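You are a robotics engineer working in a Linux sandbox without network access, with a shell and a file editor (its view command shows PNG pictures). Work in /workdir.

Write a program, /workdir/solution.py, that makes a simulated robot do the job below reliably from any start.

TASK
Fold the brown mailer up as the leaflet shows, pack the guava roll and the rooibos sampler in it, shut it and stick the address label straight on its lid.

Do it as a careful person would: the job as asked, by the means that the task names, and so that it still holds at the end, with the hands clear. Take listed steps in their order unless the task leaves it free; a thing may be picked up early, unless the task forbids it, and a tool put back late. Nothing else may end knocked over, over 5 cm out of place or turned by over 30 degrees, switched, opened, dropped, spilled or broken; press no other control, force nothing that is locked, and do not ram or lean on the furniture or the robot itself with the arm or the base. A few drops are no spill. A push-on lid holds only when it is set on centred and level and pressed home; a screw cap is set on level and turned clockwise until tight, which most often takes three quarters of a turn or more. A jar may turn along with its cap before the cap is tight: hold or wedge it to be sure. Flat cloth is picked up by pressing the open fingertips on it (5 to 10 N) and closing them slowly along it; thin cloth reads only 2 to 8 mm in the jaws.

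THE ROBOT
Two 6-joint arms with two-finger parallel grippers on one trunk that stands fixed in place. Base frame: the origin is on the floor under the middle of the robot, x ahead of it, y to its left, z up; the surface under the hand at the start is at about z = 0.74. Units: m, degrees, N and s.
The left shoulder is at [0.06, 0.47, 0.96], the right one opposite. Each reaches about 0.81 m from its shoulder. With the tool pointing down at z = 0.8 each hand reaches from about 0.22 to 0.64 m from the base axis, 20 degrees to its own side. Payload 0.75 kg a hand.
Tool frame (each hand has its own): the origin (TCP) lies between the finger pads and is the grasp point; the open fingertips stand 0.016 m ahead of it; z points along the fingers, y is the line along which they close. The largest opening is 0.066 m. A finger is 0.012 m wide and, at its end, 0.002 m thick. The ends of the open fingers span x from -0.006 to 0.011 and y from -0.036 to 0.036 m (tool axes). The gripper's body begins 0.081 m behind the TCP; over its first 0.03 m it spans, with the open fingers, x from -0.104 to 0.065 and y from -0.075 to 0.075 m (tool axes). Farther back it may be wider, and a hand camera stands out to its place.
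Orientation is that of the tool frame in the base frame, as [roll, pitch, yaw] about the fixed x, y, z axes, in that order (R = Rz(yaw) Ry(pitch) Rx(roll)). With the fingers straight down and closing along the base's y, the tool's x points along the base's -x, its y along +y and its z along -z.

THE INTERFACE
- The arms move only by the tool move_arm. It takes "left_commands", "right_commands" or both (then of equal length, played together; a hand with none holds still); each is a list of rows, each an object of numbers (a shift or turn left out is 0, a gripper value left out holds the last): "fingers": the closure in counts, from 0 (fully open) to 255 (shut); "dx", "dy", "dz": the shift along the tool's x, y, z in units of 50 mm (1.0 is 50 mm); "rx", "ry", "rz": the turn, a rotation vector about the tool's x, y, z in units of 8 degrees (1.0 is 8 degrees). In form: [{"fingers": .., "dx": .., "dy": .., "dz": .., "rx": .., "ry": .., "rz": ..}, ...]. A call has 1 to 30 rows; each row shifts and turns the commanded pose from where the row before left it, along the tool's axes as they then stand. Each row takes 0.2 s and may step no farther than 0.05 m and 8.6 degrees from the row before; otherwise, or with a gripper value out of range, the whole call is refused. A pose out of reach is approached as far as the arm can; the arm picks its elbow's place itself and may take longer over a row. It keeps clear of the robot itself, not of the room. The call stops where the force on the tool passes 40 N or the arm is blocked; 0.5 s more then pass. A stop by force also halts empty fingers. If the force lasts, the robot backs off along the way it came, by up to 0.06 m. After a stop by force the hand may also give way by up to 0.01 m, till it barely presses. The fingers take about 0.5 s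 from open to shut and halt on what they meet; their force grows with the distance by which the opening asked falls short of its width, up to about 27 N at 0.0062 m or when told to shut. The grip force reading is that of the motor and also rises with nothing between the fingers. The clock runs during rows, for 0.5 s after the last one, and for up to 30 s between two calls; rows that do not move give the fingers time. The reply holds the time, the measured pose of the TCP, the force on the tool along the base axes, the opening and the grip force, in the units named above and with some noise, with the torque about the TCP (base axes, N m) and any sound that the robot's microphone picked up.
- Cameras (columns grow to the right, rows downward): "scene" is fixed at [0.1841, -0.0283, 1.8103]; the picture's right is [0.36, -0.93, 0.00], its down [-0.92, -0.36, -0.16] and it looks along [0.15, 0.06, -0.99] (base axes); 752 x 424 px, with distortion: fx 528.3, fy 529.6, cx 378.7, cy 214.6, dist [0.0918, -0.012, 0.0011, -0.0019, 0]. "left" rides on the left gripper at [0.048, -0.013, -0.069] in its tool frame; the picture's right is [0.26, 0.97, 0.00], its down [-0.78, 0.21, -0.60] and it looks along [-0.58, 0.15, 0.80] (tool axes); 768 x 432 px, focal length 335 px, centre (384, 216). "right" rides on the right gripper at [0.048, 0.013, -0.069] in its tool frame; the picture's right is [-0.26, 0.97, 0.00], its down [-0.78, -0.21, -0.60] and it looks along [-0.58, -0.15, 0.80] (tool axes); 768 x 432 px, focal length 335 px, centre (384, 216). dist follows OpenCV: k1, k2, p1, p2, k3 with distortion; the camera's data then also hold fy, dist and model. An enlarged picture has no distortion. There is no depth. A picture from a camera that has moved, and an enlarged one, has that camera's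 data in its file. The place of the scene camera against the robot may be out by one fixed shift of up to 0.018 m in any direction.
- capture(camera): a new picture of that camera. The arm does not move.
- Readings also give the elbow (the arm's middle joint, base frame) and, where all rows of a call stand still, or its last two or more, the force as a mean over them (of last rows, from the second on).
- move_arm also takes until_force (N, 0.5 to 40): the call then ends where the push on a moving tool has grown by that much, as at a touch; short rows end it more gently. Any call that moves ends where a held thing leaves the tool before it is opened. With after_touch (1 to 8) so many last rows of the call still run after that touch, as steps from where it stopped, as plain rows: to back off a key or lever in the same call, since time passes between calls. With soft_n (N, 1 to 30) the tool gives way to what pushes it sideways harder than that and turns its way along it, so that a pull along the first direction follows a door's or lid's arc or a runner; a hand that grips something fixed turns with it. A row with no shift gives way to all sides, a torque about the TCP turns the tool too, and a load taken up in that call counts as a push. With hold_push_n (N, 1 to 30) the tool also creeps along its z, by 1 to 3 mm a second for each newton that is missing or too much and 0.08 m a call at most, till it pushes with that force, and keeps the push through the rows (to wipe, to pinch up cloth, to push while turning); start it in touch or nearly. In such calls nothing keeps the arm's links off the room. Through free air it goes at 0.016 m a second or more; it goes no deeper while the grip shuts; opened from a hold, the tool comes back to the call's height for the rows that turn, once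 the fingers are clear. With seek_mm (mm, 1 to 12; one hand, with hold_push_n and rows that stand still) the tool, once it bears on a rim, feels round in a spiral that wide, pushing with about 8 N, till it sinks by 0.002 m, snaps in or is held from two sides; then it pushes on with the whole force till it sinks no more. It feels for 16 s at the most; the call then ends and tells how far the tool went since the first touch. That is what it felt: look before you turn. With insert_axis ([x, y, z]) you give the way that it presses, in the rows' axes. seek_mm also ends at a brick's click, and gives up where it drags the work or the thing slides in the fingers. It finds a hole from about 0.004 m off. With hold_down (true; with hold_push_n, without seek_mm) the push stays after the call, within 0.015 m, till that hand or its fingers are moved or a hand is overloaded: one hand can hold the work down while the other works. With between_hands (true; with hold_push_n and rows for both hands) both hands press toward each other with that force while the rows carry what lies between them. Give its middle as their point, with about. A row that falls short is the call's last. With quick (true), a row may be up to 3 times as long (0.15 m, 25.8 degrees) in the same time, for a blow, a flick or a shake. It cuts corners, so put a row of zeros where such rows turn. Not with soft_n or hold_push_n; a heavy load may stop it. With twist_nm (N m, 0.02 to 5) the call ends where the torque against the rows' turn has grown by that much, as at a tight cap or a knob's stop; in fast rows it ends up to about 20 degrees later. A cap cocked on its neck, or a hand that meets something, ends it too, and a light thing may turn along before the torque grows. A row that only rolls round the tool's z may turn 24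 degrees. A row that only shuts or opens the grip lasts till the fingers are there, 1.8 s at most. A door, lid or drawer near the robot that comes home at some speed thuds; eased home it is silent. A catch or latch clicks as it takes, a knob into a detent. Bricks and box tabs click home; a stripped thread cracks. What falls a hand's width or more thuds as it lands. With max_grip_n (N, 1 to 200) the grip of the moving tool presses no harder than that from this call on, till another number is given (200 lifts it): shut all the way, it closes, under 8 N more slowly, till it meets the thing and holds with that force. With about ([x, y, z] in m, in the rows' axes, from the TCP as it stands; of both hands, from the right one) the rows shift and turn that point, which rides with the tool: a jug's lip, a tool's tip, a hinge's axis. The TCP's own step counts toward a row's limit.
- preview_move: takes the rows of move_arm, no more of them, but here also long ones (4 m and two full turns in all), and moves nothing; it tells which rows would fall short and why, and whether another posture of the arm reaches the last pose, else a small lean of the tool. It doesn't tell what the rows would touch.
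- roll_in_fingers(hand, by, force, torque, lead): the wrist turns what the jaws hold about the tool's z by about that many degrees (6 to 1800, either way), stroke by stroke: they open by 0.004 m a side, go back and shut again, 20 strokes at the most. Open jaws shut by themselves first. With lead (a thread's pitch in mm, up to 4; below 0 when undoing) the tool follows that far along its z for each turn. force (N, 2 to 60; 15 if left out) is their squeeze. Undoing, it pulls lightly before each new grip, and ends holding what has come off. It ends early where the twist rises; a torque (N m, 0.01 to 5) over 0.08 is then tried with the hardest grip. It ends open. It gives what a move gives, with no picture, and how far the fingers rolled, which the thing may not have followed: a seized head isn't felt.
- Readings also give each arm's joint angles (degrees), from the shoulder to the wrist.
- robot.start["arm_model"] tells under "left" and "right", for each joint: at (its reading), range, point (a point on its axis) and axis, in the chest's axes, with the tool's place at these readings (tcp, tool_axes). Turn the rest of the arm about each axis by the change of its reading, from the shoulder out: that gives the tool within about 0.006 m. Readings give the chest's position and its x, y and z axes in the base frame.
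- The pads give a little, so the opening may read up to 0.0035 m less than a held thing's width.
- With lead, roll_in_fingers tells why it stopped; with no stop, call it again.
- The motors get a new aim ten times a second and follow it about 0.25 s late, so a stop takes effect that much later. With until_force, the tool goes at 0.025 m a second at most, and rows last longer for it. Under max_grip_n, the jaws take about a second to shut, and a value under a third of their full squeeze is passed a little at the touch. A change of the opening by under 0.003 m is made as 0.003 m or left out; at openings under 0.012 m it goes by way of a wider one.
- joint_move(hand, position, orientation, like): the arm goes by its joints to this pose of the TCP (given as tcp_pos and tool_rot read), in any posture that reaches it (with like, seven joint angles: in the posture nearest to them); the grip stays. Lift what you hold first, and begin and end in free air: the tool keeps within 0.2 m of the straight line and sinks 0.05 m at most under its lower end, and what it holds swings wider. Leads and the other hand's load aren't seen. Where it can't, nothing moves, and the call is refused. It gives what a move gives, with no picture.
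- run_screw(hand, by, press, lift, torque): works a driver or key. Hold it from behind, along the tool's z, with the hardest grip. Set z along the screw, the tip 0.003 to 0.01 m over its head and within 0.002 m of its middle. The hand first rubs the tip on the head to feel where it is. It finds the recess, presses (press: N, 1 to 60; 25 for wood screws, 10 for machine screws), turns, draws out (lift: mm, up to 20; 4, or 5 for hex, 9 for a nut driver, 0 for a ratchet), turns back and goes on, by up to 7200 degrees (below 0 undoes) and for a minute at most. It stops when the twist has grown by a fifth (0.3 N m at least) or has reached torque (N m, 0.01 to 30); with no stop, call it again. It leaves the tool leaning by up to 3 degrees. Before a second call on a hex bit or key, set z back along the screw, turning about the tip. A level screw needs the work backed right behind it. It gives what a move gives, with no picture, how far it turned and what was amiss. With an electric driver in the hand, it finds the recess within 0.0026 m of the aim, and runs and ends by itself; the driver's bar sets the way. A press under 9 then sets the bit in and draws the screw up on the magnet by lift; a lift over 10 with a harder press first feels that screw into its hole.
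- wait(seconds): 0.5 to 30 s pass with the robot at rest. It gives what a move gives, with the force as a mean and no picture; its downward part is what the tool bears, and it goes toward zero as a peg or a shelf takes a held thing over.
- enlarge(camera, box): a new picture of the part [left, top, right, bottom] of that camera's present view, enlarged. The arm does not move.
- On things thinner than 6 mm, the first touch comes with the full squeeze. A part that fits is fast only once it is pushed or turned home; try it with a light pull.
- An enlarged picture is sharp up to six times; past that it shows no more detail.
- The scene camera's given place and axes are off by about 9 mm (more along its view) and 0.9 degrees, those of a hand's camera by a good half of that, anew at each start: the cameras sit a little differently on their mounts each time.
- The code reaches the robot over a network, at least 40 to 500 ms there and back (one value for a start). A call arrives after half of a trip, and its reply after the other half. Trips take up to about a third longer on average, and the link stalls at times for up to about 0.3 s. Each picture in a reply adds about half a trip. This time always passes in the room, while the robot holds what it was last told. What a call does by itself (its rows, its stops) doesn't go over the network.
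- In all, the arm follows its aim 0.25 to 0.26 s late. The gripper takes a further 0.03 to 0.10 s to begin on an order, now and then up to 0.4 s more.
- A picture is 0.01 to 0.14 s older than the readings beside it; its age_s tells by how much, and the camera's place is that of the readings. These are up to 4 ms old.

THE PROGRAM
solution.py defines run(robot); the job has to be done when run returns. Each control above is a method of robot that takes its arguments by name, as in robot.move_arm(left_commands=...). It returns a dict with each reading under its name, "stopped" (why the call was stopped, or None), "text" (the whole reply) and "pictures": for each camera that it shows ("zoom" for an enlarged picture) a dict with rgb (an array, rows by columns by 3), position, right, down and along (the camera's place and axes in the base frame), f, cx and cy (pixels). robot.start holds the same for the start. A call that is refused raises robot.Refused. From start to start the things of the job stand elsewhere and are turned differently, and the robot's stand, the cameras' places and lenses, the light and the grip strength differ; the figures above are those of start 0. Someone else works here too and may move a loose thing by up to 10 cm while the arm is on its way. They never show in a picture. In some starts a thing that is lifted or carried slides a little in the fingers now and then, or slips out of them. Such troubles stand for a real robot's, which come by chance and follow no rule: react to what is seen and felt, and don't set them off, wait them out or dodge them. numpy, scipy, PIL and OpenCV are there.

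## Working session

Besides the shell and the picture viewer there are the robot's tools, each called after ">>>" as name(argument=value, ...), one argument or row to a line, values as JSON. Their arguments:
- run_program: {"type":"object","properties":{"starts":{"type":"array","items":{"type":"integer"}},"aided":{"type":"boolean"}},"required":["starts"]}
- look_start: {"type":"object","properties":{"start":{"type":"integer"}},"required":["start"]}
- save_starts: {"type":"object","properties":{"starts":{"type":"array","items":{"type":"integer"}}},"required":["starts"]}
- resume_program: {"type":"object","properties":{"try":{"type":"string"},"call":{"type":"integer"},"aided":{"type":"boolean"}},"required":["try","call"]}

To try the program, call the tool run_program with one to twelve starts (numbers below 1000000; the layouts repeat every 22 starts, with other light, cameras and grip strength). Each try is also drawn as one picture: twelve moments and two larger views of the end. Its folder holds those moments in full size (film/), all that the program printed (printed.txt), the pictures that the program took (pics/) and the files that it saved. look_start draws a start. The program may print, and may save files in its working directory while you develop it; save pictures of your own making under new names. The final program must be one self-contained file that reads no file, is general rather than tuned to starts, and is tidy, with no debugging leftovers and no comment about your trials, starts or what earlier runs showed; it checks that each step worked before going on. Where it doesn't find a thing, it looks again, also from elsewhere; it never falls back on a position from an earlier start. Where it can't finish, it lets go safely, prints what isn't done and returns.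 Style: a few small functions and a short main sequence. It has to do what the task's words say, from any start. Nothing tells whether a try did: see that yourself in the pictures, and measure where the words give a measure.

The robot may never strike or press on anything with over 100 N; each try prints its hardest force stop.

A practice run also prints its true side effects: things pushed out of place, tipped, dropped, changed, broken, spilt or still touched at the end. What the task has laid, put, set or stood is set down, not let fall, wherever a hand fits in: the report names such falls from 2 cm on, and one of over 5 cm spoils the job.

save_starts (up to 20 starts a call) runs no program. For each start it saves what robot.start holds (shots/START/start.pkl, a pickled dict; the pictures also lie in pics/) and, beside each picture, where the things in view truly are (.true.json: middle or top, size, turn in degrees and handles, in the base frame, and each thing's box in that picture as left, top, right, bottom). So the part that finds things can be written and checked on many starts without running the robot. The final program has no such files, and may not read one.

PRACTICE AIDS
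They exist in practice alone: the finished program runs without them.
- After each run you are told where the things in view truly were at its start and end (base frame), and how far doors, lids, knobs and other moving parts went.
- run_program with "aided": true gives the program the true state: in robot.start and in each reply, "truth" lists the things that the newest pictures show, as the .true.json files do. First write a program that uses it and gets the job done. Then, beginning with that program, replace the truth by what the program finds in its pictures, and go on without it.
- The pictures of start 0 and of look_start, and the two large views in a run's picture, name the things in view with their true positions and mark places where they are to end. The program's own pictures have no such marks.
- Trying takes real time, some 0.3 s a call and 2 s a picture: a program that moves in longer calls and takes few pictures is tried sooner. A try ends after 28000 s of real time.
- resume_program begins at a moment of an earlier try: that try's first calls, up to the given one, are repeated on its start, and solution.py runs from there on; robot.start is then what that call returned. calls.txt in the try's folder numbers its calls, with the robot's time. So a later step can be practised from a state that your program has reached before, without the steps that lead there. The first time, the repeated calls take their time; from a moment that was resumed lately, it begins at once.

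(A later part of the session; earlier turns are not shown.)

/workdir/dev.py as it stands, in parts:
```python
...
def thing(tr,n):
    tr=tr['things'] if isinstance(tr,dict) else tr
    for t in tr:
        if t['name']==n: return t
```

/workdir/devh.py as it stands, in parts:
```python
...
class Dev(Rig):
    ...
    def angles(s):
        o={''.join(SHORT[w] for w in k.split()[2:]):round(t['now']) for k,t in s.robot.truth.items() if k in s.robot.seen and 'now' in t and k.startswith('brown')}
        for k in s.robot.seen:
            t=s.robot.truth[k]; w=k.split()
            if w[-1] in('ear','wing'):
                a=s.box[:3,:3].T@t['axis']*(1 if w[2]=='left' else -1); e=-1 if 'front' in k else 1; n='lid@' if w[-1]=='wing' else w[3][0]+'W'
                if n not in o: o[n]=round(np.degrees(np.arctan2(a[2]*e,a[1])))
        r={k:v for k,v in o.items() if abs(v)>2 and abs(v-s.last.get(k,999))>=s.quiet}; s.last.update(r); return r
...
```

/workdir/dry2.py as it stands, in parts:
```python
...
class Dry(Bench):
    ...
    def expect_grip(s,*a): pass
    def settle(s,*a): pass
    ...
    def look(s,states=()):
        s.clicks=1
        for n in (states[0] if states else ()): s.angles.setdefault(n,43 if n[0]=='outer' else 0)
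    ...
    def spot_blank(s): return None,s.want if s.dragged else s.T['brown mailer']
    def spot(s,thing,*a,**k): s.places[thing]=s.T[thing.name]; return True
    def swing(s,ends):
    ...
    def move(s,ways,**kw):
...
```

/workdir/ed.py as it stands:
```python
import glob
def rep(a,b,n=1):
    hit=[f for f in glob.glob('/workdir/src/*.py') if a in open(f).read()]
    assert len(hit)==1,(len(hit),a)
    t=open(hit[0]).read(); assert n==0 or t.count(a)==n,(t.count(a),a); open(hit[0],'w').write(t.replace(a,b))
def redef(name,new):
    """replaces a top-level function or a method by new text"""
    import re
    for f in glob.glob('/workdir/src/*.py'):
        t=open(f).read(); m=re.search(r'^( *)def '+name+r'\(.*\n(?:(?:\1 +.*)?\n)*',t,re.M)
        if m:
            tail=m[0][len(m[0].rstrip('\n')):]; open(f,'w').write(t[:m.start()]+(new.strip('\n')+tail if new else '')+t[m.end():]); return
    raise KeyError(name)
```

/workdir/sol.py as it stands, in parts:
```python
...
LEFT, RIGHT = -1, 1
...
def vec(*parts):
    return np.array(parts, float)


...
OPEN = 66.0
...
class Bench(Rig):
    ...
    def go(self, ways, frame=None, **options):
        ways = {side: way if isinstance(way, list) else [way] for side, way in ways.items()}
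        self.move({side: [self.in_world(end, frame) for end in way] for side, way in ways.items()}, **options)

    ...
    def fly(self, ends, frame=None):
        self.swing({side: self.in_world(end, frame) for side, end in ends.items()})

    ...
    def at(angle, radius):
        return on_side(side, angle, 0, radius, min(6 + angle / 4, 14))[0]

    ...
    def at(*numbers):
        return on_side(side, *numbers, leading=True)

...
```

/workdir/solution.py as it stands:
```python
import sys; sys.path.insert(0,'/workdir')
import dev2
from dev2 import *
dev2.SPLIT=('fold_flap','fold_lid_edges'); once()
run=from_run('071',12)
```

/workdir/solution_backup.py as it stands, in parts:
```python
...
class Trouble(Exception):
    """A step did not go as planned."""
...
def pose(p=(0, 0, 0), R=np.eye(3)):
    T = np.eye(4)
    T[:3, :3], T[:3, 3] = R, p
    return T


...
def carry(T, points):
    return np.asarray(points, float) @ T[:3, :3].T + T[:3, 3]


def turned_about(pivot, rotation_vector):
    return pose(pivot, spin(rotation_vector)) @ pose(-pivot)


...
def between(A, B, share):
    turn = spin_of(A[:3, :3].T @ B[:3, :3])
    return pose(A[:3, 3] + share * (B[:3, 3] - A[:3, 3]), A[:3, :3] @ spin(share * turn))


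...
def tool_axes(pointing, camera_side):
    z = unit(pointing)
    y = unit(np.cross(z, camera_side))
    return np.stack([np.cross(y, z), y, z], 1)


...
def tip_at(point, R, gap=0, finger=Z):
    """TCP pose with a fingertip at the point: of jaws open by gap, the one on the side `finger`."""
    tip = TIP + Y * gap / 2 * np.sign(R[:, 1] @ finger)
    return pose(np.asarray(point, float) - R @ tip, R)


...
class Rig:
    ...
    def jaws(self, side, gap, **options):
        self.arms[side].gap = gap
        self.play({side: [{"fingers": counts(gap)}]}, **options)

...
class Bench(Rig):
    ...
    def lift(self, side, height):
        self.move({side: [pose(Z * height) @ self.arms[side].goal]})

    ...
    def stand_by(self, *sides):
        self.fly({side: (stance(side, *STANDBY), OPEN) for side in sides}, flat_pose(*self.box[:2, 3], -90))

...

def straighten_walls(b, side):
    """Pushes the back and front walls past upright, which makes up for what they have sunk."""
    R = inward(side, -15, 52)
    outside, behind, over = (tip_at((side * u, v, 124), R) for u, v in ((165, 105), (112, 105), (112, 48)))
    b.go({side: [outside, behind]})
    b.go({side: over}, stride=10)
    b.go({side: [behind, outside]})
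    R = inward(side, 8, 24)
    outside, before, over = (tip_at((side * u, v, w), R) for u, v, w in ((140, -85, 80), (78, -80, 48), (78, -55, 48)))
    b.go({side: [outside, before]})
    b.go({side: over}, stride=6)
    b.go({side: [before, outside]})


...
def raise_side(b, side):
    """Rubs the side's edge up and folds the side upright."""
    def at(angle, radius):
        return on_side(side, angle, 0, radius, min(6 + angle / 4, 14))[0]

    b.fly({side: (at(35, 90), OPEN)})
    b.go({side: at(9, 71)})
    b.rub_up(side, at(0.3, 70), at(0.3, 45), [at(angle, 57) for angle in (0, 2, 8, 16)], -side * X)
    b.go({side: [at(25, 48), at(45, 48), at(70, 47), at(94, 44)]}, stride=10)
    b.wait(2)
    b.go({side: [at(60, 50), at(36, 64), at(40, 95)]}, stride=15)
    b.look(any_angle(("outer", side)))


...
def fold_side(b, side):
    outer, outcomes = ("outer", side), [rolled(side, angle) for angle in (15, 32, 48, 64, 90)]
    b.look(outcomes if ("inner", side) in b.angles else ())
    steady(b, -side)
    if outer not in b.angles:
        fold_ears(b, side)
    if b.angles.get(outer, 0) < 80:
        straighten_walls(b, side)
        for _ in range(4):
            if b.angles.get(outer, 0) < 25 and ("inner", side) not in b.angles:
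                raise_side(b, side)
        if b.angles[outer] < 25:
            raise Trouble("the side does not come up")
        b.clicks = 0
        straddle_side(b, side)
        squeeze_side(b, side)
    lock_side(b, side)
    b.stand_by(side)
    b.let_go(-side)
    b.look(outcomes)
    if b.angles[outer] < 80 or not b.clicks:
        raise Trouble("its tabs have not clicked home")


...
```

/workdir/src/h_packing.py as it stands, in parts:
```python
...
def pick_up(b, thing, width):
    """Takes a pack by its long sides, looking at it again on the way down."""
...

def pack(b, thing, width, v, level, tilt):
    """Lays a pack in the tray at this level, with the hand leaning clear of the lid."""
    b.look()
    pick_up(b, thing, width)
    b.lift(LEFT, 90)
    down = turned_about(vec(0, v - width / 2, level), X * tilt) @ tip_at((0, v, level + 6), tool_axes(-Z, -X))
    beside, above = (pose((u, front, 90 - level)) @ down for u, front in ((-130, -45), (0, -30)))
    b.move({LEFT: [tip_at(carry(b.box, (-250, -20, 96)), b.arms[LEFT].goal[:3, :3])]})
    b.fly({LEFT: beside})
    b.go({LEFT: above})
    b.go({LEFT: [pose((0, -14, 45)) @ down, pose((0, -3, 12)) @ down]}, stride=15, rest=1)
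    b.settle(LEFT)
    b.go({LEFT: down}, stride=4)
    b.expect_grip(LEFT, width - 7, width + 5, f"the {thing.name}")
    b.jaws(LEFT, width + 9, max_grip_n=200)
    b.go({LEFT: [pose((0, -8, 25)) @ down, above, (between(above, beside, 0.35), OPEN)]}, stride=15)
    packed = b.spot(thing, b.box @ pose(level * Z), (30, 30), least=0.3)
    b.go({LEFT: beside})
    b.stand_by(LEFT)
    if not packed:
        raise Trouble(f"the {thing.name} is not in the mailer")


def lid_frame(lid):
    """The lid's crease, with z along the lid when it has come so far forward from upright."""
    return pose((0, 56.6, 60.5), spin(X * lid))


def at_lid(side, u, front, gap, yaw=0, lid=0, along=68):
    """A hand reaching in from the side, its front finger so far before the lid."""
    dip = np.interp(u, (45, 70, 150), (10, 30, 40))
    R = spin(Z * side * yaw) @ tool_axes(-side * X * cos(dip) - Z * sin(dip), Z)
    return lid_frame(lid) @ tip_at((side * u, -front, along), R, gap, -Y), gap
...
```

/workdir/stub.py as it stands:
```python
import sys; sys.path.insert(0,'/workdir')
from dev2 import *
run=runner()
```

```bash
cd /workdir && python - <<'EOF'
from ed import *
rep('''    b.go({side: [at(25, 48), at(45, 48), at(70, 47), at(94, 44)]}, stride=10)
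''','''    b.go({side: [at(25, 50), at(40, 49)]}, stride=7, push=-4 * side * b.box[:3, 0])
    b.go({side: [at(55, 48), at(70, 47), at(94, 44)]}, stride=10)
''')
rep('''        straighten_walls(b, side)
''','''        if ("outer", -side) not in b.angles:
            straighten_walls(b, side)
''')
rep("b.angles.get(outer, 0) < 25","b.angles.get(outer, 0) < 33")
rep('''if b.angles[outer] < 25:
            raise''','''if b.angles[outer] < 33 and ("inner", side) not in b.angles:
            raise''')
redef('pack','''def pack(b, thing, width, v, level, tilt):
    """Lays a pack in the tray at this level, with the hand leaning clear of the lid."""
    down = turned_about(vec(0, v - width / 2, level), X * tilt) @ tip_at((0, v, level + 6), tool_axes(-Z, -X))
    beside, above = (pose((u, front, 90 - level)) @ down for u, front in ((-130, -45), (0, -30)))

    def seen_in_tray():
        b.go({LEFT: (between(above, beside, 0.35), OPEN)}, stride=15)
        seen = b.spot(thing, b.box @ pose(level * Z), (42, 30), least=0.3)
        b.go({LEFT: beside})
        b.stand_by(LEFT)
        return seen

    b.look()
    if thing not in b.places:
        b.fly({LEFT: beside})
        if seen_in_tray():
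            return
    pick_up(b, thing, width)
    del b.places[thing]
    b.lift(LEFT, 90)
    b.move({LEFT: [tip_at(carry(b.box, (-250, -20, 96)), b.arms[LEFT].goal[:3, :3])]})
    b.fly({LEFT: beside})
    b.go({LEFT: above})
    b.go({LEFT: [pose((0, -14, 45)) @ down, pose((0, -3, 12)) @ down]}, stride=15, rest=1)
    b.settle(LEFT)
    b.go({LEFT: down}, stride=4)
    b.expect_grip(LEFT, width - 7, width + 5, f"the {thing.name}")
    b.jaws(LEFT, width + 9, max_grip_n=200)
    b.go({LEFT: [pose((0, -8, 25)) @ down, above]}, stride=15)
    if not seen_in_tray():
        raise Trouble(f"the {thing.name} is not in the mailer")
''')
EOF
sed -i "s/def spot(s,thing,\*a,\*\*k): s.places\[thing\]=s.T\[thing.name\]; return True/def spot(s,thing,*a,**k): s.places[thing]=s.box if thing is LAID_LABEL else s.T[thing.name]; return True/" dry2.py
ST=10-14 OMP_NUM_THREADS=1 python dry2.py 0 2 | cut -c1-200; cp stub.py solution.py
```

```text
shove_pack:1248>shove:907 L.f/plate=-2@0 L.cam/plate=13@0
shove_pack:1248>shove:909 L.f/plate=-2@0 L.rail/plate=11@0 L.cam/plate=-3@0
pack:1304 L.f/wallf=4@2x2
fold_lid_edges:1354>fold_flap:1331 R.f/flap=6@2x2
fold_lid_edges:1354>fold_flap:1335 R.lean=-0@0
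shut_lid:1377 R.lean=-2@0
shut_lid:1382 R.sing=13@2
stick_label:1453>peel_label:1419 R.f/feeder=7@0x2
stick_label:1457 hands=19@2x2
stick_label:1458>guide:751 R.rail/plate=10@0x2
stick_label:1459 R.rail/plate=11@0x2
stick_label:1460>stand_by:791 hands=16@2x2
```

>>> run_program(
  starts=[220,223,224,226,227,228,229,230,231,233,234,235],
  aided=true,
)

```text
start 220: the program ran to its end; ended at 1333 s after 996 calls; force stops 1, the hardest at 40 N; side effects: none; picture: runs/074_start220/film.png
truly, at the start (base frame, m): brown mailer middle [0.295, 0.048, 0.741], turned -63.0 degrees; guava roll middle [0.387, 0.362, 0.748], turned -71.0 degrees; brown mailer inside top [0.299, 0.05, 0.743], turned -63.0 degrees; rooibos sampler middle [0.238, 0.34, 0.749], turned -42.0 degrees; address label middle [0.528, -0.259, 0.815], turned -108.0 degrees; brown mailer right outer wall middle [0.351, -0.061, 0.741], turned to -0.0 degrees (shut 90.0, open 0.0); brown mailer right back ear middle [0.423, -0.016, 0.741], turned to 0.0 degrees (shut 90.0, open 0.0); brown mailer right wall top middle [0.366, -0.091, 0.741], turned to 0.0 degrees (shut 90.0, open 0.0); brown mailer right inner wall middle [0.38, -0.12, 0.741], turned to 0.0 degrees (shut 90.0, open 0.0); brown mailer right front ear middle [0.272, -0.092, 0.741], turned to -0.0 degrees (shut 90.0, open 0.0); brown mailer back wall middle [0.372, 0.087, 0.741], turned to -0.0 degrees (shut 90.0, open 0.0); brown mailer front wall middle [0.219, 0.01, 0.741], turned to 0.0 degrees (shut 90.0, open 0.0); brown mailer right lid wing middle [0.495, 0.033, 0.741], turned to 0.0 degrees (shut 90.0, open 0.0); brown mailer left lid wing middle [0.401, 0.218, 0.741], turned to 0.0 degrees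 (shut 90.0, open 0.0); brown mailer lid middle [0.448, 0.125, 0.741], turned to -0.0 degrees (shut 90.0, open 0.0); brown mailer left back ear middle [0.319, 0.189, 0.741], turned to 0.0 degrees (shut 90.0, open 0.0)
truly, at the end (base frame, m): brown mailer middle [0.418, 0.122, 0.741], turned -92.0 degrees; guava roll middle [0.384, 0.119, 0.751], turned -93.0 degrees; brown mailer inside top [0.422, 0.121, 0.743], turned -92.0 degrees; rooibos sampler middle [0.386, 0.118, 0.769], turned -93.0 degrees; address label middle [0.528, -0.259, 0.815], turned -108.0 degrees; brown mailer right lid wing middle [0.449, 0.043, 0.856], turned to 103.2 degrees (shut 90.0, open 0.0); brown mailer right wall top middle [0.415, 0.032, 0.801], turned to 83.1 degrees (shut 90.0, open 0.0); brown mailer right outer wall middle [0.414, 0.028, 0.771], turned to 89.6 degrees (shut 90.0, open 0.0); brown mailer right inner wall middle [0.415, 0.035, 0.772], turned to 96.2 degrees (shut 90.0, open 0.0); brown mailer left lid wing middle [0.455, 0.2, 0.856], turned to 96.4 degrees (shut 90.0, open 0.0); brown mailer left wall top middle [0.422, 0.212, 0.801], turned to 87.9 degrees (shut 90.0, open 0.0); brown mailer tuck flap middle [0.447, 0.12, 0.917], turned to 72.9 degrees (shut 90.0, open 0.0); brown mailer left outer wall middle [0.422, 0.215, 0.771], turned to 89.5 degrees (shut 90.0, open 0.0); brown mailer left front ear middle [0.39, 0.213, 0.77], turned to 89.5 degrees (shut 90.0, open 0.0); brown mailer left inner wall middle [0.422, 0.208, 0.772], turned to 91.4 degrees (shut 90.0, open 0.0); brown mailer lid middle [0.473, 0.119, 0.855], turned to 1.0 degrees (shut 90.0, open 0.0)
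truly, parts that move: brown mailer right outer wall turns from 90 (shut) to 0 (open) degrees: -0 at the start, -0 to 90.5 on the way, 89.6 at the end; brown mailer right back ear turns from 90 (shut) to 0 (open) degrees: 0 at the start, -9.7 to 157.1 on the way, 89.5 at the end; brown mailer right wall top turns from 90 (shut) to 0 (open) degrees: 0 at the start, -0.1 to 99.1 on the way, 83.1 at the end; brown mailer right inner wall turns from 90 (shut) to 0 (open) degrees: 0 at the start, 0 to 110.8 on the way, 96.2 at the end; brown mailer right front ear turns from 90 (shut) to 0 (open) degrees: -0 at the start, -8.4 to 161.3 on the way, 89.5 at the end; brown mailer back wall turns from 90 (shut) to 0 (open) degrees: -0 at the start, -0.1 to 92.3 on the way, 90.4 at the end; brown mailer front wall turns from 90 (shut) to 0 (open) degrees: 0 at the start, 0 to 140.4 on the way, 89.5 at the end; brown mailer right lid wing turns from 90 (shut) to 0 (open) degrees: 0 at the start, -2.8 to 172 on the way, 103.2 at the end
557 Trying to fold the right side: its tabs have not clicked home
616 Trying to fold the right side: its tabs have not clicked home
673 Trying to fold the right side: its tabs have not clicked home
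900 Trying to fold the flap and the wings: the fingers do not have the wing folded against the lid
950 Trying to fold the flap and the wings: a pose is out of the right arm's reach
965 Trying to fold the flap and the wings: stopped in row 22 (right hand): the held thing left the tool; the commanded pose is now the measured one
985 Trying to fold the flap and the wings: the fingers do not have the lid
FAILED 12 fold the flap and the wings

start 223: the program ran to its end; ended at 1201 s after 912 calls; force stops 0; side effects: none; picture: runs/074_start223/film.png
truly, at the start (base frame, m): brown mailer middle [0.323, 0.003, 0.741], turned -118.0 degrees; guava roll middle [0.346, 0.362, 0.748], turned 141.0 degrees; brown mailer inside top [0.326, 0.001, 0.743], turned -118.0 degrees; rooibos sampler middle [0.474, 0.282, 0.749], turned 98.0 degrees; address label middle [0.339, -0.384, 0.815], turned -103.0 degrees; brown mailer left inner wall middle [0.412, 0.169, 0.741], turned to 0.0 degrees (shut 90.0, open 0.0); brown mailer left wall top middle [0.397, 0.14, 0.741], turned to 0.0 degrees (shut 90.0, open 0.0); brown mailer left front ear middle [0.303, 0.144, 0.741], turned to -0.0 degrees (shut 90.0, open 0.0); brown mailer right outer wall middle [0.265, -0.105, 0.741], turned to -0.0 degrees (shut 90.0, open 0.0); brown mailer left outer wall middle [0.381, 0.111, 0.741], turned to -0.0 degrees (shut 90.0, open 0.0); brown mailer right wall top middle [0.249, -0.134, 0.741], turned to 0.0 degrees (shut 90.0, open 0.0); brown mailer right inner wall middle [0.234, -0.163, 0.741], turned to 0.0 degrees (shut 90.0, open 0.0); brown mailer right back ear middle [0.343, -0.138, 0.741], turned to 0.0 degrees (shut 90.0, open 0.0); brown mailer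 right front ear middle [0.194, -0.058, 0.741], turned to -0.0 degrees (shut 90.0, open 0.0); brown mailer back wall middle [0.399, -0.038, 0.741], turned to -0.0 degrees (shut 90.0, open 0.0); brown mailer front wall middle [0.247, 0.043, 0.741], turned to 0.0 degrees (shut 90.0, open 0.0)
truly, at the end (base frame, m): brown mailer middle [0.386, 0.069, 0.741], turned -121.0 degrees; guava roll middle [0.394, 0.061, 0.751], turned 61.0 degrees; brown mailer inside top [0.389, 0.067, 0.743], turned -121.0 degrees; rooibos sampler middle [0.399, 0.062, 0.769], turned 61.0 degrees; address label middle [0.339, -0.384, 0.815], turned -103.0 degrees; brown mailer right lid wing middle [0.374, -0.014, 0.856], turned to 103.3 degrees (shut 90.0, open 0.0); brown mailer right wall top middle [0.339, -0.008, 0.8], turned to 90.8 degrees (shut 90.0, open 0.0); brown mailer right outer wall middle [0.337, -0.01, 0.771], turned to 89.5 degrees (shut 90.0, open 0.0); brown mailer right inner wall middle [0.341, -0.004, 0.771], turned to 88.5 degrees (shut 90.0, open 0.0); brown mailer lid middle [0.432, 0.041, 0.855], turned to 1.1 degrees (shut 90.0, open 0.0); brown mailer tuck flap middle [0.409, 0.055, 0.913], turned to 81.6 degrees (shut 90.0, open 0.0); white plug middle [0.31, 0.482, 0.746], turned 178.0 degrees; brown mailer left wall top middle [0.433, 0.146, 0.801], turned to 87.5 degrees (shut 90.0, open 0.0); brown mailer left lid wing middle [0.456, 0.121, 0.856], turned to 93.9 degrees (shut 90.0, open 0.0); brown mailer left outer wall middle [0.434, 0.149, 0.771], turned to 89.5 degrees (shut 90.0, open 0.0); brown mailer left inner wall middle [0.431, 0.143, 0.772], turned to 91.8 degrees (shut 90.0, open 0.0)
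truly, parts that move: brown mailer left inner wall turns from 90 (shut) to 0 (open) degrees: 0 at the start, 0 to 110.6 on the way, 91.8 at the end; brown mailer left wall top turns from 90 (shut) to 0 (open) degrees: 0 at the start, 0 to 92.6 on the way, 87.5 at the end; brown mailer left front ear turns from 90 (shut) to 0 (open) degrees: -0 at the start, -10.4 to 151.6 on the way, 89.5 at the end; brown mailer right outer wall turns from 90 (shut) to 0 (open) degrees: -0 at the start, -0 to 90.5 on the way, 89.5 at the end; brown mailer left outer wall turns from 90 (shut) to 0 (open) degrees: -0 at the start, -0 to 90.5 on the way, 89.5 at the end; brown mailer right wall top turns from 90 (shut) to 0 (open) degrees: 0 at the start, -0.2 to 99.4 on the way, 90.8 at the end; brown mailer right inner wall turns from 90 (shut) to 0 (open) degrees: 0 at the start, 0 to 109.4 on the way, 88.5 at the end; brown mailer right back ear turns from 90 (shut) to 0 (open) degrees: 0 at the start, -10.4 to 154.4 on the way, 89.5 at the end
166 Trying to raise the back wall: the fingers do not have the wing
218 Trying to raise the back wall: the fingers do not have the wing
785 Trying to fold the flap and the wings: the fingers do not have the wing folded against the lid
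827 Trying to fold the flap and the wings: the fingers do not have the wing folded against the lid
876 Trying to fold the flap and the wings: a pose is out of the right arm's reach
902 Trying to fold the flap and the wings: the fingers do not have the lid
FAILED 12 fold the flap and the wings

start 224: the program ran to its end; ended at 1030 s after 837 calls; force stops 0; side effects: none; picture: runs/074_start224/film.png
truly, at the start (base frame, m): brown mailer middle [0.293, 0.03, 0.741], turned -86.0 degrees; guava roll middle [0.242, 0.323, 0.748], turned -116.0 degrees; brown mailer inside top [0.297, 0.03, 0.743], turned -86.0 degrees; rooibos sampler middle [0.407, 0.366, 0.749], turned 124.0 degrees; address label middle [0.467, -0.257, 0.815], turned -99.0 degrees; brown mailer left back ear middle [0.369, 0.151, 0.741], turned to 0.0 degrees (shut 90.0, open 0.0); brown mailer left inner wall middle [0.279, 0.217, 0.741], turned to 0.0 degrees (shut 90.0, open 0.0); brown mailer left lid wing middle [0.456, 0.146, 0.741], turned to 0.0 degrees (shut 90.0, open 0.0); brown mailer left wall top middle [0.281, 0.185, 0.741], turned to 0.0 degrees (shut 90.0, open 0.0); brown mailer left outer wall middle [0.284, 0.152, 0.741], turned to -0.0 degrees (shut 90.0, open 0.0); dryer leaflet middle [0.677, 0.341, 0.873], turned 101.0 degrees; brown mailer lid middle [0.463, 0.043, 0.741], turned to -0.0 degrees (shut 90.0, open 0.0); brown mailer back wall middle [0.379, 0.036, 0.741], turned to -0.0 degrees (shut 90.0, open 0.0); brown mailer left front ear middle [0.2, 0.138, 0.741], turned to -0.0 degrees (shut 90.0, open 0.0); brown mailer right outer wall middle [0.303, -0.093, 0.741], turned to -0.0 degrees (shut 90.0, open 0.0); brown mailer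 right front ear middle [0.218, -0.091, 0.741], turned to -0.0 degrees (shut 90.0, open 0.0)
truly, at the end (base frame, m): brown mailer middle [0.41, 0.164, 0.741], turned -113.0 degrees; guava roll middle [0.42, 0.156, 0.751], turned -113.0 degrees; brown mailer inside top [0.414, 0.163, 0.743], turned -113.0 degrees; rooibos sampler middle [0.425, 0.158, 0.769], turned 68.0 degrees; address label middle [0.467, -0.257, 0.815], turned -99.0 degrees; brown mailer right lid wing middle [0.414, 0.079, 0.857], turned to 103.6 degrees (shut 90.0, open 0.0); brown mailer left wall top middle [0.446, 0.247, 0.801], turned to 79.9 degrees (shut 90.0, open 0.0); brown mailer left front ear middle [0.416, 0.26, 0.77], turned to 89.5 degrees (shut 90.0, open 0.0); brown mailer left lid wing middle [0.475, 0.225, 0.857], turned to 92.9 degrees (shut 90.0, open 0.0); brown mailer right wall top middle [0.375, 0.081, 0.8], turned to 94.4 degrees (shut 90.0, open 0.0); brown mailer left outer wall middle [0.447, 0.25, 0.771], turned to 89.6 degrees (shut 90.0, open 0.0); brown mailer left inner wall middle [0.444, 0.244, 0.773], turned to 99.3 degrees (shut 90.0, open 0.0); brown mailer right outer wall middle [0.374, 0.078, 0.771], turned to 89.6 degrees (shut 90.0, open 0.0); brown mailer right inner wall middle [0.377, 0.085, 0.771], turned to 84.9 degrees (shut 90.0, open 0.0); label feeder middle [0.508, -0.264, 0.777], turned -99.0 degrees; brown mailer tuck flap middle [0.44, 0.151, 0.915], turned to 79.7 degrees (shut 90.0, open 0.0)
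truly, parts that move: brown mailer left back ear turns from 90 (shut) to 0 (open) degrees: 0 at the start, -9.5 to 151.7 on the way, 89.5 at the end; brown mailer left inner wall turns from 90 (shut) to 0 (open) degrees: 0 at the start, 0 to 110.6 on the way, 99.3 at the end; brown mailer left lid wing turns from 90 (shut) to 0 (open) degrees: 0 at the start, -4.2 to 172 on the way, 92.9 at the end; brown mailer left wall top turns from 90 (shut) to 0 (open) degrees: 0 at the start, 0 to 89.3 on the way, 79.9 at the end; brown mailer left outer wall turns from 90 (shut) to 0 (open) degrees: -0 at the start, -0.1 to 90.4 on the way, 89.6 at the end; brown mailer lid turns from 90 (shut) to 0 (open) degrees: -0 at the start, -3 to 8.9 on the way, -0.8 at the end; brown mailer back wall turns from 90 (shut) to 0 (open) degrees: -0 at the start, -0 to 92.4 on the way, 90 at the end; brown mailer left front ear turns from 90 (shut) to 0 (open) degrees: -0 at the start, -10.4 to 152.1 on the way, 89.5 at the end
686 Trying to fold the flap and the wings: the fingers do not have the wing folded against the lid
728 Trying to fold the flap and the wings: the fingers do not have the wing folded against the lid
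770 Trying to fold the flap and the wings: the fingers do not have the wing folded against the lid
820 Trying to fold the flap and the wings: a pose is out of the right arm's reach
FAILED 12 fold the flap and the wings

start 226: the program ran to its end; ended at 1074 s after 820 calls; force stops 0; side effects: none; picture: runs/074_start226/film.png
truly, at the start (base frame, m): brown mailer middle [0.332, 0.1, 0.741], turned -110.0 degrees; guava roll middle [0.318, 0.341, 0.748], turned -151.0 degrees; brown mailer inside top [0.336, 0.098, 0.743], turned -110.0 degrees; rooibos sampler middle [0.519, 0.345, 0.749], turned 66.0 degrees; address label middle [0.262, -0.351, 0.815], turned -118.0 degrees; brown mailer left inner wall middle [0.398, 0.276, 0.741], turned to 0.0 degrees (shut 90.0, open 0.0); brown mailer left wall top middle [0.387, 0.246, 0.741], turned to 0.0 degrees (shut 90.0, open 0.0); brown mailer left outer wall middle [0.375, 0.215, 0.741], turned to -0.0 degrees (shut 90.0, open 0.0); brown mailer left front ear middle [0.293, 0.237, 0.741], turned to -0.0 degrees (shut 90.0, open 0.0); brown mailer left back ear middle [0.452, 0.178, 0.741], turned to 0.0 degrees (shut 90.0, open 0.0); brown mailer right outer wall middle [0.289, -0.015, 0.741], turned to -0.0 degrees (shut 90.0, open 0.0); brown mailer right wall top middle [0.278, -0.046, 0.741], turned to 0.0 degrees (shut 90.0, open 0.0); brown mailer right inner wall middle [0.266, -0.076, 0.741], turned to 0.0 degrees (shut 90.0, open 0.0); brown mailer right front ear middle [0.213, 0.022, 0.741], turned to -0.0 degrees (shut 90.0, open 0.0); brown mailer right back ear middle [0.371, -0.037, 0.741], turned to 0.0 degrees (shut 90.0, open 0.0); brown mailer front wall middle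 [0.252, 0.13, 0.741], turned to 0.0 degrees (shut 90.0, open 0.0)
truly, at the end (base frame, m): brown mailer middle [0.312, 0.007, 0.741], turned -128.0 degrees; guava roll middle [0.322, -0.003, 0.751], turned 55.0 degrees; brown mailer inside top [0.315, 0.005, 0.743], turned -128.0 degrees; rooibos sampler middle [0.328, -0.004, 0.769], turned -123.0 degrees; address label middle [0.262, -0.351, 0.815], turned -118.0 degrees; brown mailer right lid wing middle [0.29, -0.108, 0.856], turned to 5.1 degrees (shut 90.0, open 0.0); label feeder middle [0.3, -0.37, 0.777], turned -118.0 degrees; brown mailer right wall top middle [0.256, -0.064, 0.801], turned to 90.2 degrees (shut 90.0, open 0.0); brown mailer left wall top middle [0.367, 0.078, 0.801], turned to 88.1 degrees (shut 90.0, open 0.0); brown mailer right outer wall middle [0.254, -0.067, 0.771], turned to 89.5 degrees (shut 90.0, open 0.0); brown mailer lid middle [0.355, -0.027, 0.855], turned to 1.0 degrees (shut 90.0, open 0.0); brown mailer right inner wall middle [0.259, -0.061, 0.771], turned to 89.1 degrees (shut 90.0, open 0.0); brown mailer tuck flap middle [0.334, -0.011, 0.907], turned to 96.4 degrees (shut 90.0, open 0.0); brown mailer left outer wall middle [0.369, 0.081, 0.771], turned to 89.5 degrees (shut 90.0, open 0.0); brown mailer left lid wing middle [0.416, 0.057, 0.856], turned to 10.8 degrees (shut 90.0, open 0.0); brown mailer left inner wall middle [0.365, 0.075, 0.772], turned to 91.2 degrees (shut 90.0, open 0.0)
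truly, parts that move: brown mailer left inner wall turns from 90 (shut) to 0 (open) degrees: 0 at the start, 0 to 105.3 on the way, 91.2 at the end; brown mailer left wall top turns from 90 (shut) to 0 (open) degrees: 0 at the start, 0 to 91.6 on the way, 88.1 at the end; brown mailer left outer wall turns from 90 (shut) to 0 (open) degrees: -0 at the start, -1.3 to 90.7 on the way, 89.5 at the end; brown mailer left front ear turns from 90 (shut) to 0 (open) degrees: -0 at the start, -9.2 to 151.1 on the way, 89.5 at the end; brown mailer left back ear turns from 90 (shut) to 0 (open) degrees: 0 at the start, -7.3 to 154.8 on the way, 89.5 at the end; brown mailer right outer wall turns from 90 (shut) to 0 (open) degrees: -0 at the start, -0 to 90.5 on the way, 89.5 at the end; brown mailer right wall top turns from 90 (shut) to 0 (open) degrees: 0 at the start, -0.1 to 99.2 on the way, 90.2 at the end; brown mailer right inner wall turns from 90 (shut) to 0 (open) degrees: 0 at the start, 0 to 99.1 on the way, 89.1 at the end
684 Trying to fold the flap and the wings: the fingers do not have the wing folded against the lid
726 Trying to fold the flap and the wings: the fingers do not have the wing folded against the lid
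766 Trying to fold the flap and the wings: a pose is out of the right arm's reach
805 Trying to fold the flap and the wings: a pose is out of the right arm's reach
FAILED 12 fold the flap and the wings

start 227: the program ran to its end; ended at 1085 s after 925 calls; force stops 0; side effects: none; picture: runs/074_start227/film.png
truly, at the start (base frame, m): brown mailer middle [0.314, -0.019, 0.741], turned -122.0 degrees; guava roll middle [0.468, 0.294, 0.748], turned -145.0 degrees; brown mailer inside top [0.318, -0.021, 0.743], turned -122.0 degrees; rooibos sampler middle [0.279, 0.283, 0.749], turned -88.0 degrees; address label middle [0.3, -0.358, 0.815], turned -107.0 degrees; brown mailer back wall middle [0.387, -0.064, 0.741], turned to -0.0 degrees (shut 90.0, open 0.0); brown mailer right back ear middle [0.325, -0.161, 0.741], turned to 0.0 degrees (shut 90.0, open 0.0); brown mailer left front ear middle [0.303, 0.123, 0.741], turned to -0.0 degrees (shut 90.0, open 0.0); brown mailer right outer wall middle [0.249, -0.123, 0.741], turned to -0.0 degrees (shut 90.0, open 0.0); brown mailer lid middle [0.459, -0.109, 0.741], turned to -0.0 degrees (shut 90.0, open 0.0); brown mailer left outer wall middle [0.379, 0.085, 0.741], turned to -0.0 degrees (shut 90.0, open 0.0); brown mailer left wall top middle [0.397, 0.113, 0.741], turned to 0.0 degrees (shut 90.0, open 0.0); brown mailer right lid wing middle [0.405, -0.198, 0.741], turned to 0.0 degrees (shut 90.0, open 0.0); brown mailer right wall top middle [0.232, -0.151, 0.741], turned to 0.0 degrees (shut 90.0, open 0.0); brown mailer left inner wall middle [0.414, 0.141, 0.741], turned to 0.0 degrees (shut 90.0, open 0.0); brown mailer front wall middle [0.241, 0.027, 0.741],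 turned to 0.0 degrees (shut 90.0, open 0.0)
truly, at the end (base frame, m): brown mailer middle [0.37, 0.043, 0.741], turned -108.0 degrees; guava roll middle [0.38, 0.041, 0.751], turned 73.0 degrees; brown mailer inside top [0.373, 0.042, 0.743], turned -108.0 degrees; rooibos sampler middle [0.383, 0.037, 0.769], turned -106.0 degrees; address label middle [0.3, -0.358, 0.815], turned -107.0 degrees; brown mailer right lid wing middle [0.357, -0.034, 0.841], turned to 103.5 degrees (shut 90.0, open 0.0); brown mailer right wall top middle [0.341, -0.043, 0.801], turned to 82.5 degrees (shut 90.0, open 0.0); brown mailer left lid wing middle [0.406, 0.112, 0.841], turned to 103.3 degrees (shut 90.0, open 0.0); brown mailer left wall top middle [0.398, 0.129, 0.801], turned to 79.7 degrees (shut 90.0, open 0.0); label feeder middle [0.34, -0.371, 0.777], turned -107.0 degrees; brown mailer right outer wall middle [0.34, -0.046, 0.771], turned to 89.6 degrees (shut 90.0, open 0.0); brown mailer left outer wall middle [0.399, 0.132, 0.771], turned to 89.6 degrees (shut 90.0, open 0.0); brown mailer right inner wall middle [0.342, -0.039, 0.772], turned to 96.7 degrees (shut 90.0, open 0.0); brown mailer left inner wall middle [0.397, 0.125, 0.773], turned to 99.5 degrees (shut 90.0, open 0.0); brown mailer tuck flap middle [0.353, 0.048, 0.894], turned to 75.8 degrees (shut 90.0, open 0.0); brown mailer lid middle [0.4, 0.033, 0.85], turned to 25.6 degrees (shut 90.0, open 0.0)
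truly, parts that move: brown mailer back wall turns from 90 (shut) to 0 (open) degrees: -0 at the start, -0 to 92.4 on the way, 90.3 at the end; brown mailer right back ear turns from 90 (shut) to 0 (open) degrees: 0 at the start, -10.9 to 156.7 on the way, 89.5 at the end; brown mailer left front ear turns from 90 (shut) to 0 (open) degrees: -0 at the start, -9.9 to 155.2 on the way, 89.5 at the end; brown mailer right outer wall turns from 90 (shut) to 0 (open) degrees: -0 at the start, -0 to 90.5 on the way, 89.6 at the end; brown mailer lid turns from 90 (shut) to 0 (open) degrees: -0 at the start, -1.9 to 56.3 on the way, 25.6 at the end; brown mailer left outer wall turns from 90 (shut) to 0 (open) degrees: -0 at the start, -0.8 to 90.6 on the way, 89.6 at the end; brown mailer left wall top turns from 90 (shut) to 0 (open) degrees: 0 at the start, 0 to 91.5 on the way, 79.7 at the end; brown mailer right lid wing turns from 90 (shut) to 0 (open) degrees: 0 at the start, -2.6 to 172 on the way, 103.5 at the end
430 Trying to fold the left side: its tabs have not clicked home
814 Trying to fold the flap and the wings: the fingers do not have the wing folded against the lid
869 Trying to fold the flap and the wings: a pose is out of the right arm's reach
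894 Trying to fold the flap and the wings: the fingers do not have the lid
914 Trying to fold the flap and the wings: the fingers do not have the lid
FAILED 12 fold the flap and the wings

start 228: the program ran to its end; ended at 1008 s after 859 calls; force stops 0; side effects: none; picture: runs/074_start228/film.png
truly, at the start (base frame, m): brown mailer middle [0.337, -0.062, 0.741], turned -100.0 degrees; guava roll middle [0.425, 0.258, 0.748], turned -74.0 degrees; brown mailer inside top [0.341, -0.063, 0.743], turned -100.0 degrees; rooibos sampler middle [0.285, 0.239, 0.749], turned 54.0 degrees; address label middle [0.316, -0.405, 0.815], turned -103.0 degrees; brown mailer left wall top middle [0.363, 0.091, 0.741], turned to 0.0 degrees (shut 90.0, open 0.0); brown mailer left outer wall middle [0.358, 0.059, 0.741], turned to -0.0 degrees (shut 90.0, open 0.0); brown mailer left inner wall middle [0.369, 0.123, 0.741], turned to 0.0 degrees (shut 90.0, open 0.0); brown mailer left front ear middle [0.273, 0.065, 0.741], turned to -0.0 degrees (shut 90.0, open 0.0); brown mailer left back ear middle [0.44, 0.037, 0.741], turned to 0.0 degrees (shut 90.0, open 0.0); brown mailer front wall middle [0.252, -0.048, 0.741], turned to 0.0 degrees (shut 90.0, open 0.0); brown mailer right outer wall middle [0.316, -0.183, 0.741], turned to -0.0 degrees (shut 90.0, open 0.0); brown mailer back wall middle [0.422, -0.077, 0.741], turned to -0.0 degrees (shut 90.0, open 0.0); brown mailer right wall top middle [0.31, -0.216, 0.741], turned to 0.0 degrees (shut 90.0, open 0.0); brown mailer right back ear middle [0.401, -0.19, 0.741], turned to 0.0 degrees (shut 90.0, open 0.0); brown mailer left lid wing middle [0.523, 0.011, 0.741], turned to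 0.0 degrees (shut 90.0, open 0.0)
truly, at the end (base frame, m): brown mailer middle [0.356, 0.004, 0.741], turned -98.0 degrees; address label middle [0.393, 0.002, 0.802], turned -98.0 degrees; brown mailer left wall top middle [0.37, 0.093, 0.801], turned to 89.8 degrees (shut 90.0, open 0.0); brown mailer right wall top middle [0.343, -0.086, 0.801], turned to 80.5 degrees (shut 90.0, open 0.0); brown mailer left front ear middle [0.338, 0.097, 0.77], turned to 89.5 degrees (shut 90.0, open 0.0); label feeder middle [0.356, -0.415, 0.777], turned -103.0 degrees; brown mailer left outer wall middle [0.37, 0.096, 0.771], turned to 89.5 degrees (shut 90.0, open 0.0); brown mailer right outer wall middle [0.343, -0.089, 0.771], turned to 89.6 degrees (shut 90.0, open 0.0); brown mailer left inner wall middle [0.369, 0.089, 0.772], turned to 89.5 degrees (shut 90.0, open 0.0); brown mailer right inner wall middle [0.344, -0.082, 0.773], turned to 98.7 degrees (shut 90.0, open 0.0); brown mailer left lid wing middle [0.368, 0.08, 0.777], turned to 103.2 degrees (shut 90.0, open 0.0); brown mailer right lid wing middle [0.346, -0.073, 0.777], turned to 103.2 degrees (shut 90.0, open 0.0); brown mailer right front ear middle [0.312, -0.081, 0.77], turned to 89.5 degrees (shut 90.0, open 0.0); white plug middle [0.341, 0.474, 0.746], turned 176.0 degrees; brown mailer lid middle [0.357, 0.004, 0.799], turned to 91.1 degrees (shut 90.0, open 0.0); brown mailer front wall middle [0.3, 0.012, 0.771], turned to 89.4 degrees (shut 90.0, open 0.0)
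truly, parts that move: brown mailer left wall top turns from 90 (shut) to 0 (open) degrees: 0 at the start, 0 to 92.9 on the way, 89.8 at the end; brown mailer left outer wall turns from 90 (shut) to 0 (open) degrees: -0 at the start, -0.1 to 90.6 on the way, 89.5 at the end; brown mailer left inner wall turns from 90 (shut) to 0 (open) degrees: 0 at the start, 0 to 105.4 on the way, 89.5 at the end; brown mailer left front ear turns from 90 (shut) to 0 (open) degrees: -0 at the start, -10.5 to 152.4 on the way, 89.5 at the end; brown mailer left back ear turns from 90 (shut) to 0 (open) degrees: 0 at the start, -8.6 to 153.7 on the way, 89.5 at the end; brown mailer front wall turns from 90 (shut) to 0 (open) degrees: 0 at the start, 0 to 141.4 on the way, 89.4 at the end; brown mailer right outer wall turns from 90 (shut) to 0 (open) degrees: -0 at the start, -0 to 90.4 on the way, 89.6 at the end; brown mailer back wall turns from 90 (shut) to 0 (open) degrees: -0 at the start, -0 to 91.6 on the way, 90.9 at the end
682 Trying to fold the flap and the wings: the fingers do not have the wing folded against the lid
DONE

start 229: the program ran to its end; ended at 1148 s after 893 calls; force stops 0; side effects: none; picture: runs/074_start229/film.png
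truly, at the start (base frame, m): brown mailer middle [0.284, 0.053, 0.741], turned -93.0 degrees; guava roll middle [0.452, 0.317, 0.748], turned 8.0 degrees; brown mailer inside top [0.288, 0.052, 0.743], turned -93.0 degrees; rooibos sampler middle [0.305, 0.369, 0.749], turned 51.0 degrees; address label middle [0.274, -0.39, 0.815], turned -89.0 degrees; brown mailer right back ear middle [0.363, -0.067, 0.741], turned to 0.0 degrees (shut 90.0, open 0.0); brown mailer right outer wall middle [0.278, -0.07, 0.741], turned to -0.0 degrees (shut 90.0, open 0.0); brown mailer right wall top middle [0.276, -0.103, 0.741], turned to 0.0 degrees (shut 90.0, open 0.0); brown mailer right lid wing middle [0.45, -0.06, 0.741], turned to 0.0 degrees (shut 90.0, open 0.0); brown mailer back wall middle [0.37, 0.048, 0.741], turned to -0.0 degrees (shut 90.0, open 0.0); brown mailer right inner wall middle [0.274, -0.135, 0.741], turned to 0.0 degrees (shut 90.0, open 0.0); brown mailer lid middle [0.454, 0.043, 0.741], turned to -0.0 degrees (shut 90.0, open 0.0); brown mailer right front ear middle [0.193, -0.058, 0.741], turned to -0.0 degrees (shut 90.0, open 0.0); brown mailer left inner wall middle [0.294, 0.24, 0.741], turned to 0.0 degrees (shut 90.0, open 0.0); brown mailer left back ear middle [0.375, 0.163, 0.741], turned to 0.0 degrees (shut 90.0, open 0.0); brown mailer front wall middle [0.198, 0.057, 0.741], turned to -0.0 degrees (shut 90.0, open 0.0)
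truly, at the end (base frame, m): brown mailer middle [0.377, 0.05, 0.741], turned -94.0 degrees; address label middle [0.404, 0.049, 0.802], turned -95.0 degrees; brown mailer right wall top middle [0.37, -0.04, 0.8], turned to 93.1 degrees (shut 90.0, open 0.0); brown mailer left wall top middle [0.384, 0.14, 0.801], turned to 80.5 degrees (shut 90.0, open 0.0); brown mailer right outer wall middle [0.369, -0.043, 0.771], turned to 89.5 degrees (shut 90.0, open 0.0); brown mailer left outer wall middle [0.384, 0.144, 0.771], turned to 89.6 degrees (shut 90.0, open 0.0); brown mailer right inner wall middle [0.37, -0.036, 0.771], turned to 86.2 degrees (shut 90.0, open 0.0); brown mailer right lid wing middle [0.371, -0.026, 0.778], turned to 103.2 degrees (shut 90.0, open 0.0); brown mailer left inner wall middle [0.384, 0.137, 0.773], turned to 98.7 degrees (shut 90.0, open 0.0); brown mailer right front ear middle [0.338, -0.037, 0.77], turned to 89.5 degrees (shut 90.0, open 0.0); brown mailer left lid wing middle [0.383, 0.127, 0.778], turned to 103.2 degrees (shut 90.0, open 0.0); label feeder middle [0.319, -0.389, 0.777], turned -89.0 degrees; white plug middle [0.325, 0.485, 0.746], turned 179.0 degrees; brown mailer lid middle [0.377, 0.05, 0.799], turned to 90.4 degrees (shut 90.0, open 0.0); blue plug middle [0.256, 0.515, 0.746], turned 179.0 degrees; brown mailer back wall middle [0.433, 0.046, 0.771], turned to 91.0 degrees (shut 90.0, open 0.0)
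truly, parts that move: brown mailer right back ear turns from 90 (shut) to 0 (open) degrees: 0 at the start, -8.3 to 156.7 on the way, 89.5 at the end; brown mailer right outer wall turns from 90 (shut) to 0 (open) degrees: -0 at the start, -0.1 to 90.5 on the way, 89.5 at the end; brown mailer right wall top turns from 90 (shut) to 0 (open) degrees: 0 at the start, -0.1 to 99 on the way, 93.1 at the end; brown mailer right lid wing turns from 90 (shut) to 0 (open) degrees: 0 at the start, -1 to 172 on the way, 103.2 at the end; brown mailer back wall turns from 90 (shut) to 0 (open) degrees: -0 at the start, -0 to 92.4 on the way, 91 at the end; brown mailer right inner wall turns from 90 (shut) to 0 (open) degrees: 0 at the start, 0 to 110.7 on the way, 86.2 at the end; brown mailer lid turns from 90 (shut) to 0 (open) degrees: -0 at the start, -2 to 91.5 on the way, 90.4 at the end; brown mailer right front ear turns from 90 (shut) to 0 (open) degrees: -0 at the start, -11.7 to 159.5 on the way, 89.5 at the end
677 Trying to fold the flap and the wings: the fingers do not have the wing folded against the lid
792 Trying to stick the label on: the label is not on the lid
DONE

start 230: the program ran to its end; ended at 1423 s after 924 calls; force stops 0; side effects: none; picture: runs/074_start230/film.png
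truly, at the start (base frame, m): brown mailer middle [0.296, 0.021, 0.741], turned -63.0 degrees; guava roll middle [0.423, 0.384, 0.748], turned 47.0 degrees; brown mailer inside top [0.299, 0.023, 0.743], turned -63.0 degrees; rooibos sampler middle [0.241, 0.42, 0.749], turned 83.0 degrees; address label middle [0.394, -0.295, 0.815], turned -101.0 degrees; brown mailer left lid wing middle [0.402, 0.191, 0.741], turned to 0.0 degrees (shut 90.0, open 0.0); brown mailer left back ear middle [0.32, 0.162, 0.741], turned to 0.0 degrees (shut 90.0, open 0.0); brown mailer left wall top middle [0.226, 0.16, 0.741], turned to 0.0 degrees (shut 90.0, open 0.0); brown mailer left inner wall middle [0.211, 0.189, 0.741], turned to 0.0 degrees (shut 90.0, open 0.0); brown mailer left outer wall middle [0.24, 0.131, 0.741], turned to -0.0 degrees (shut 90.0, open 0.0); brown mailer lid middle [0.448, 0.098, 0.741], turned to -0.0 degrees (shut 90.0, open 0.0); brown mailer back wall middle [0.373, 0.06, 0.741], turned to -0.0 degrees (shut 90.0, open 0.0); brown mailer tuck flap middle [0.52, 0.134, 0.741], turned to -0.0 degrees (shut 90.0, open 0.0); brown mailer front wall middle [0.219, -0.018, 0.741], turned to 0.0 degrees (shut 90.0, open 0.0); brown mailer right front ear middle [0.272, -0.12, 0.741], turned to -0.0 degrees (shut 90.0, open 0.0); brown mailer right outer wall middle [0.351, -0.089, 0.741], turned to -0.0 degrees (shut 90.0, open 0.0)
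truly, at the end (base frame, m): brown mailer middle [0.366, 0.062, 0.741], turned -106.0 degrees; address label middle [0.38, 0.065, 0.808], turned -104.0 degrees; label feeder middle [0.435, -0.302, 0.777], turned -101.0 degrees; brown mailer right wall top middle [0.342, -0.025, 0.801], turned to 82.4 degrees (shut 90.0, open 0.0); brown mailer left wall top middle [0.39, 0.149, 0.801], turned to 88.6 degrees (shut 90.0, open 0.0); brown mailer right outer wall middle [0.341, -0.028, 0.771], turned to 89.6 degrees (shut 90.0, open 0.0); brown mailer right lid wing middle [0.343, -0.011, 0.786], turned to 103.2 degrees (shut 90.0, open 0.0); brown mailer right inner wall middle [0.343, -0.021, 0.772], turned to 96.9 degrees (shut 90.0, open 0.0); brown mailer left outer wall middle [0.391, 0.152, 0.771], turned to 89.5 degrees (shut 90.0, open 0.0); brown mailer left lid wing middle [0.384, 0.137, 0.786], turned to 103.2 degrees (shut 90.0, open 0.0); brown mailer left inner wall middle [0.389, 0.146, 0.772], turned to 90.7 degrees (shut 90.0, open 0.0); brown mailer right front ear middle [0.311, -0.016, 0.77], turned to 89.5 degrees (shut 90.0, open 0.0); brown mailer lid middle [0.367, 0.062, 0.807], turned to 81.9 degrees (shut 90.0, open 0.0); brown mailer tuck flap middle [0.315, 0.077, 0.788], turned to 96.6 degrees (shut 90.0, open 0.0); brown mailer back wall middle [0.42, 0.047, 0.771], turned to 90.9 degrees (shut 90.0, open 0.0); brown mailer front wall middle [0.311, 0.078, 0.771], turned to 89.4 degrees (shut 90.0, open 0.0)
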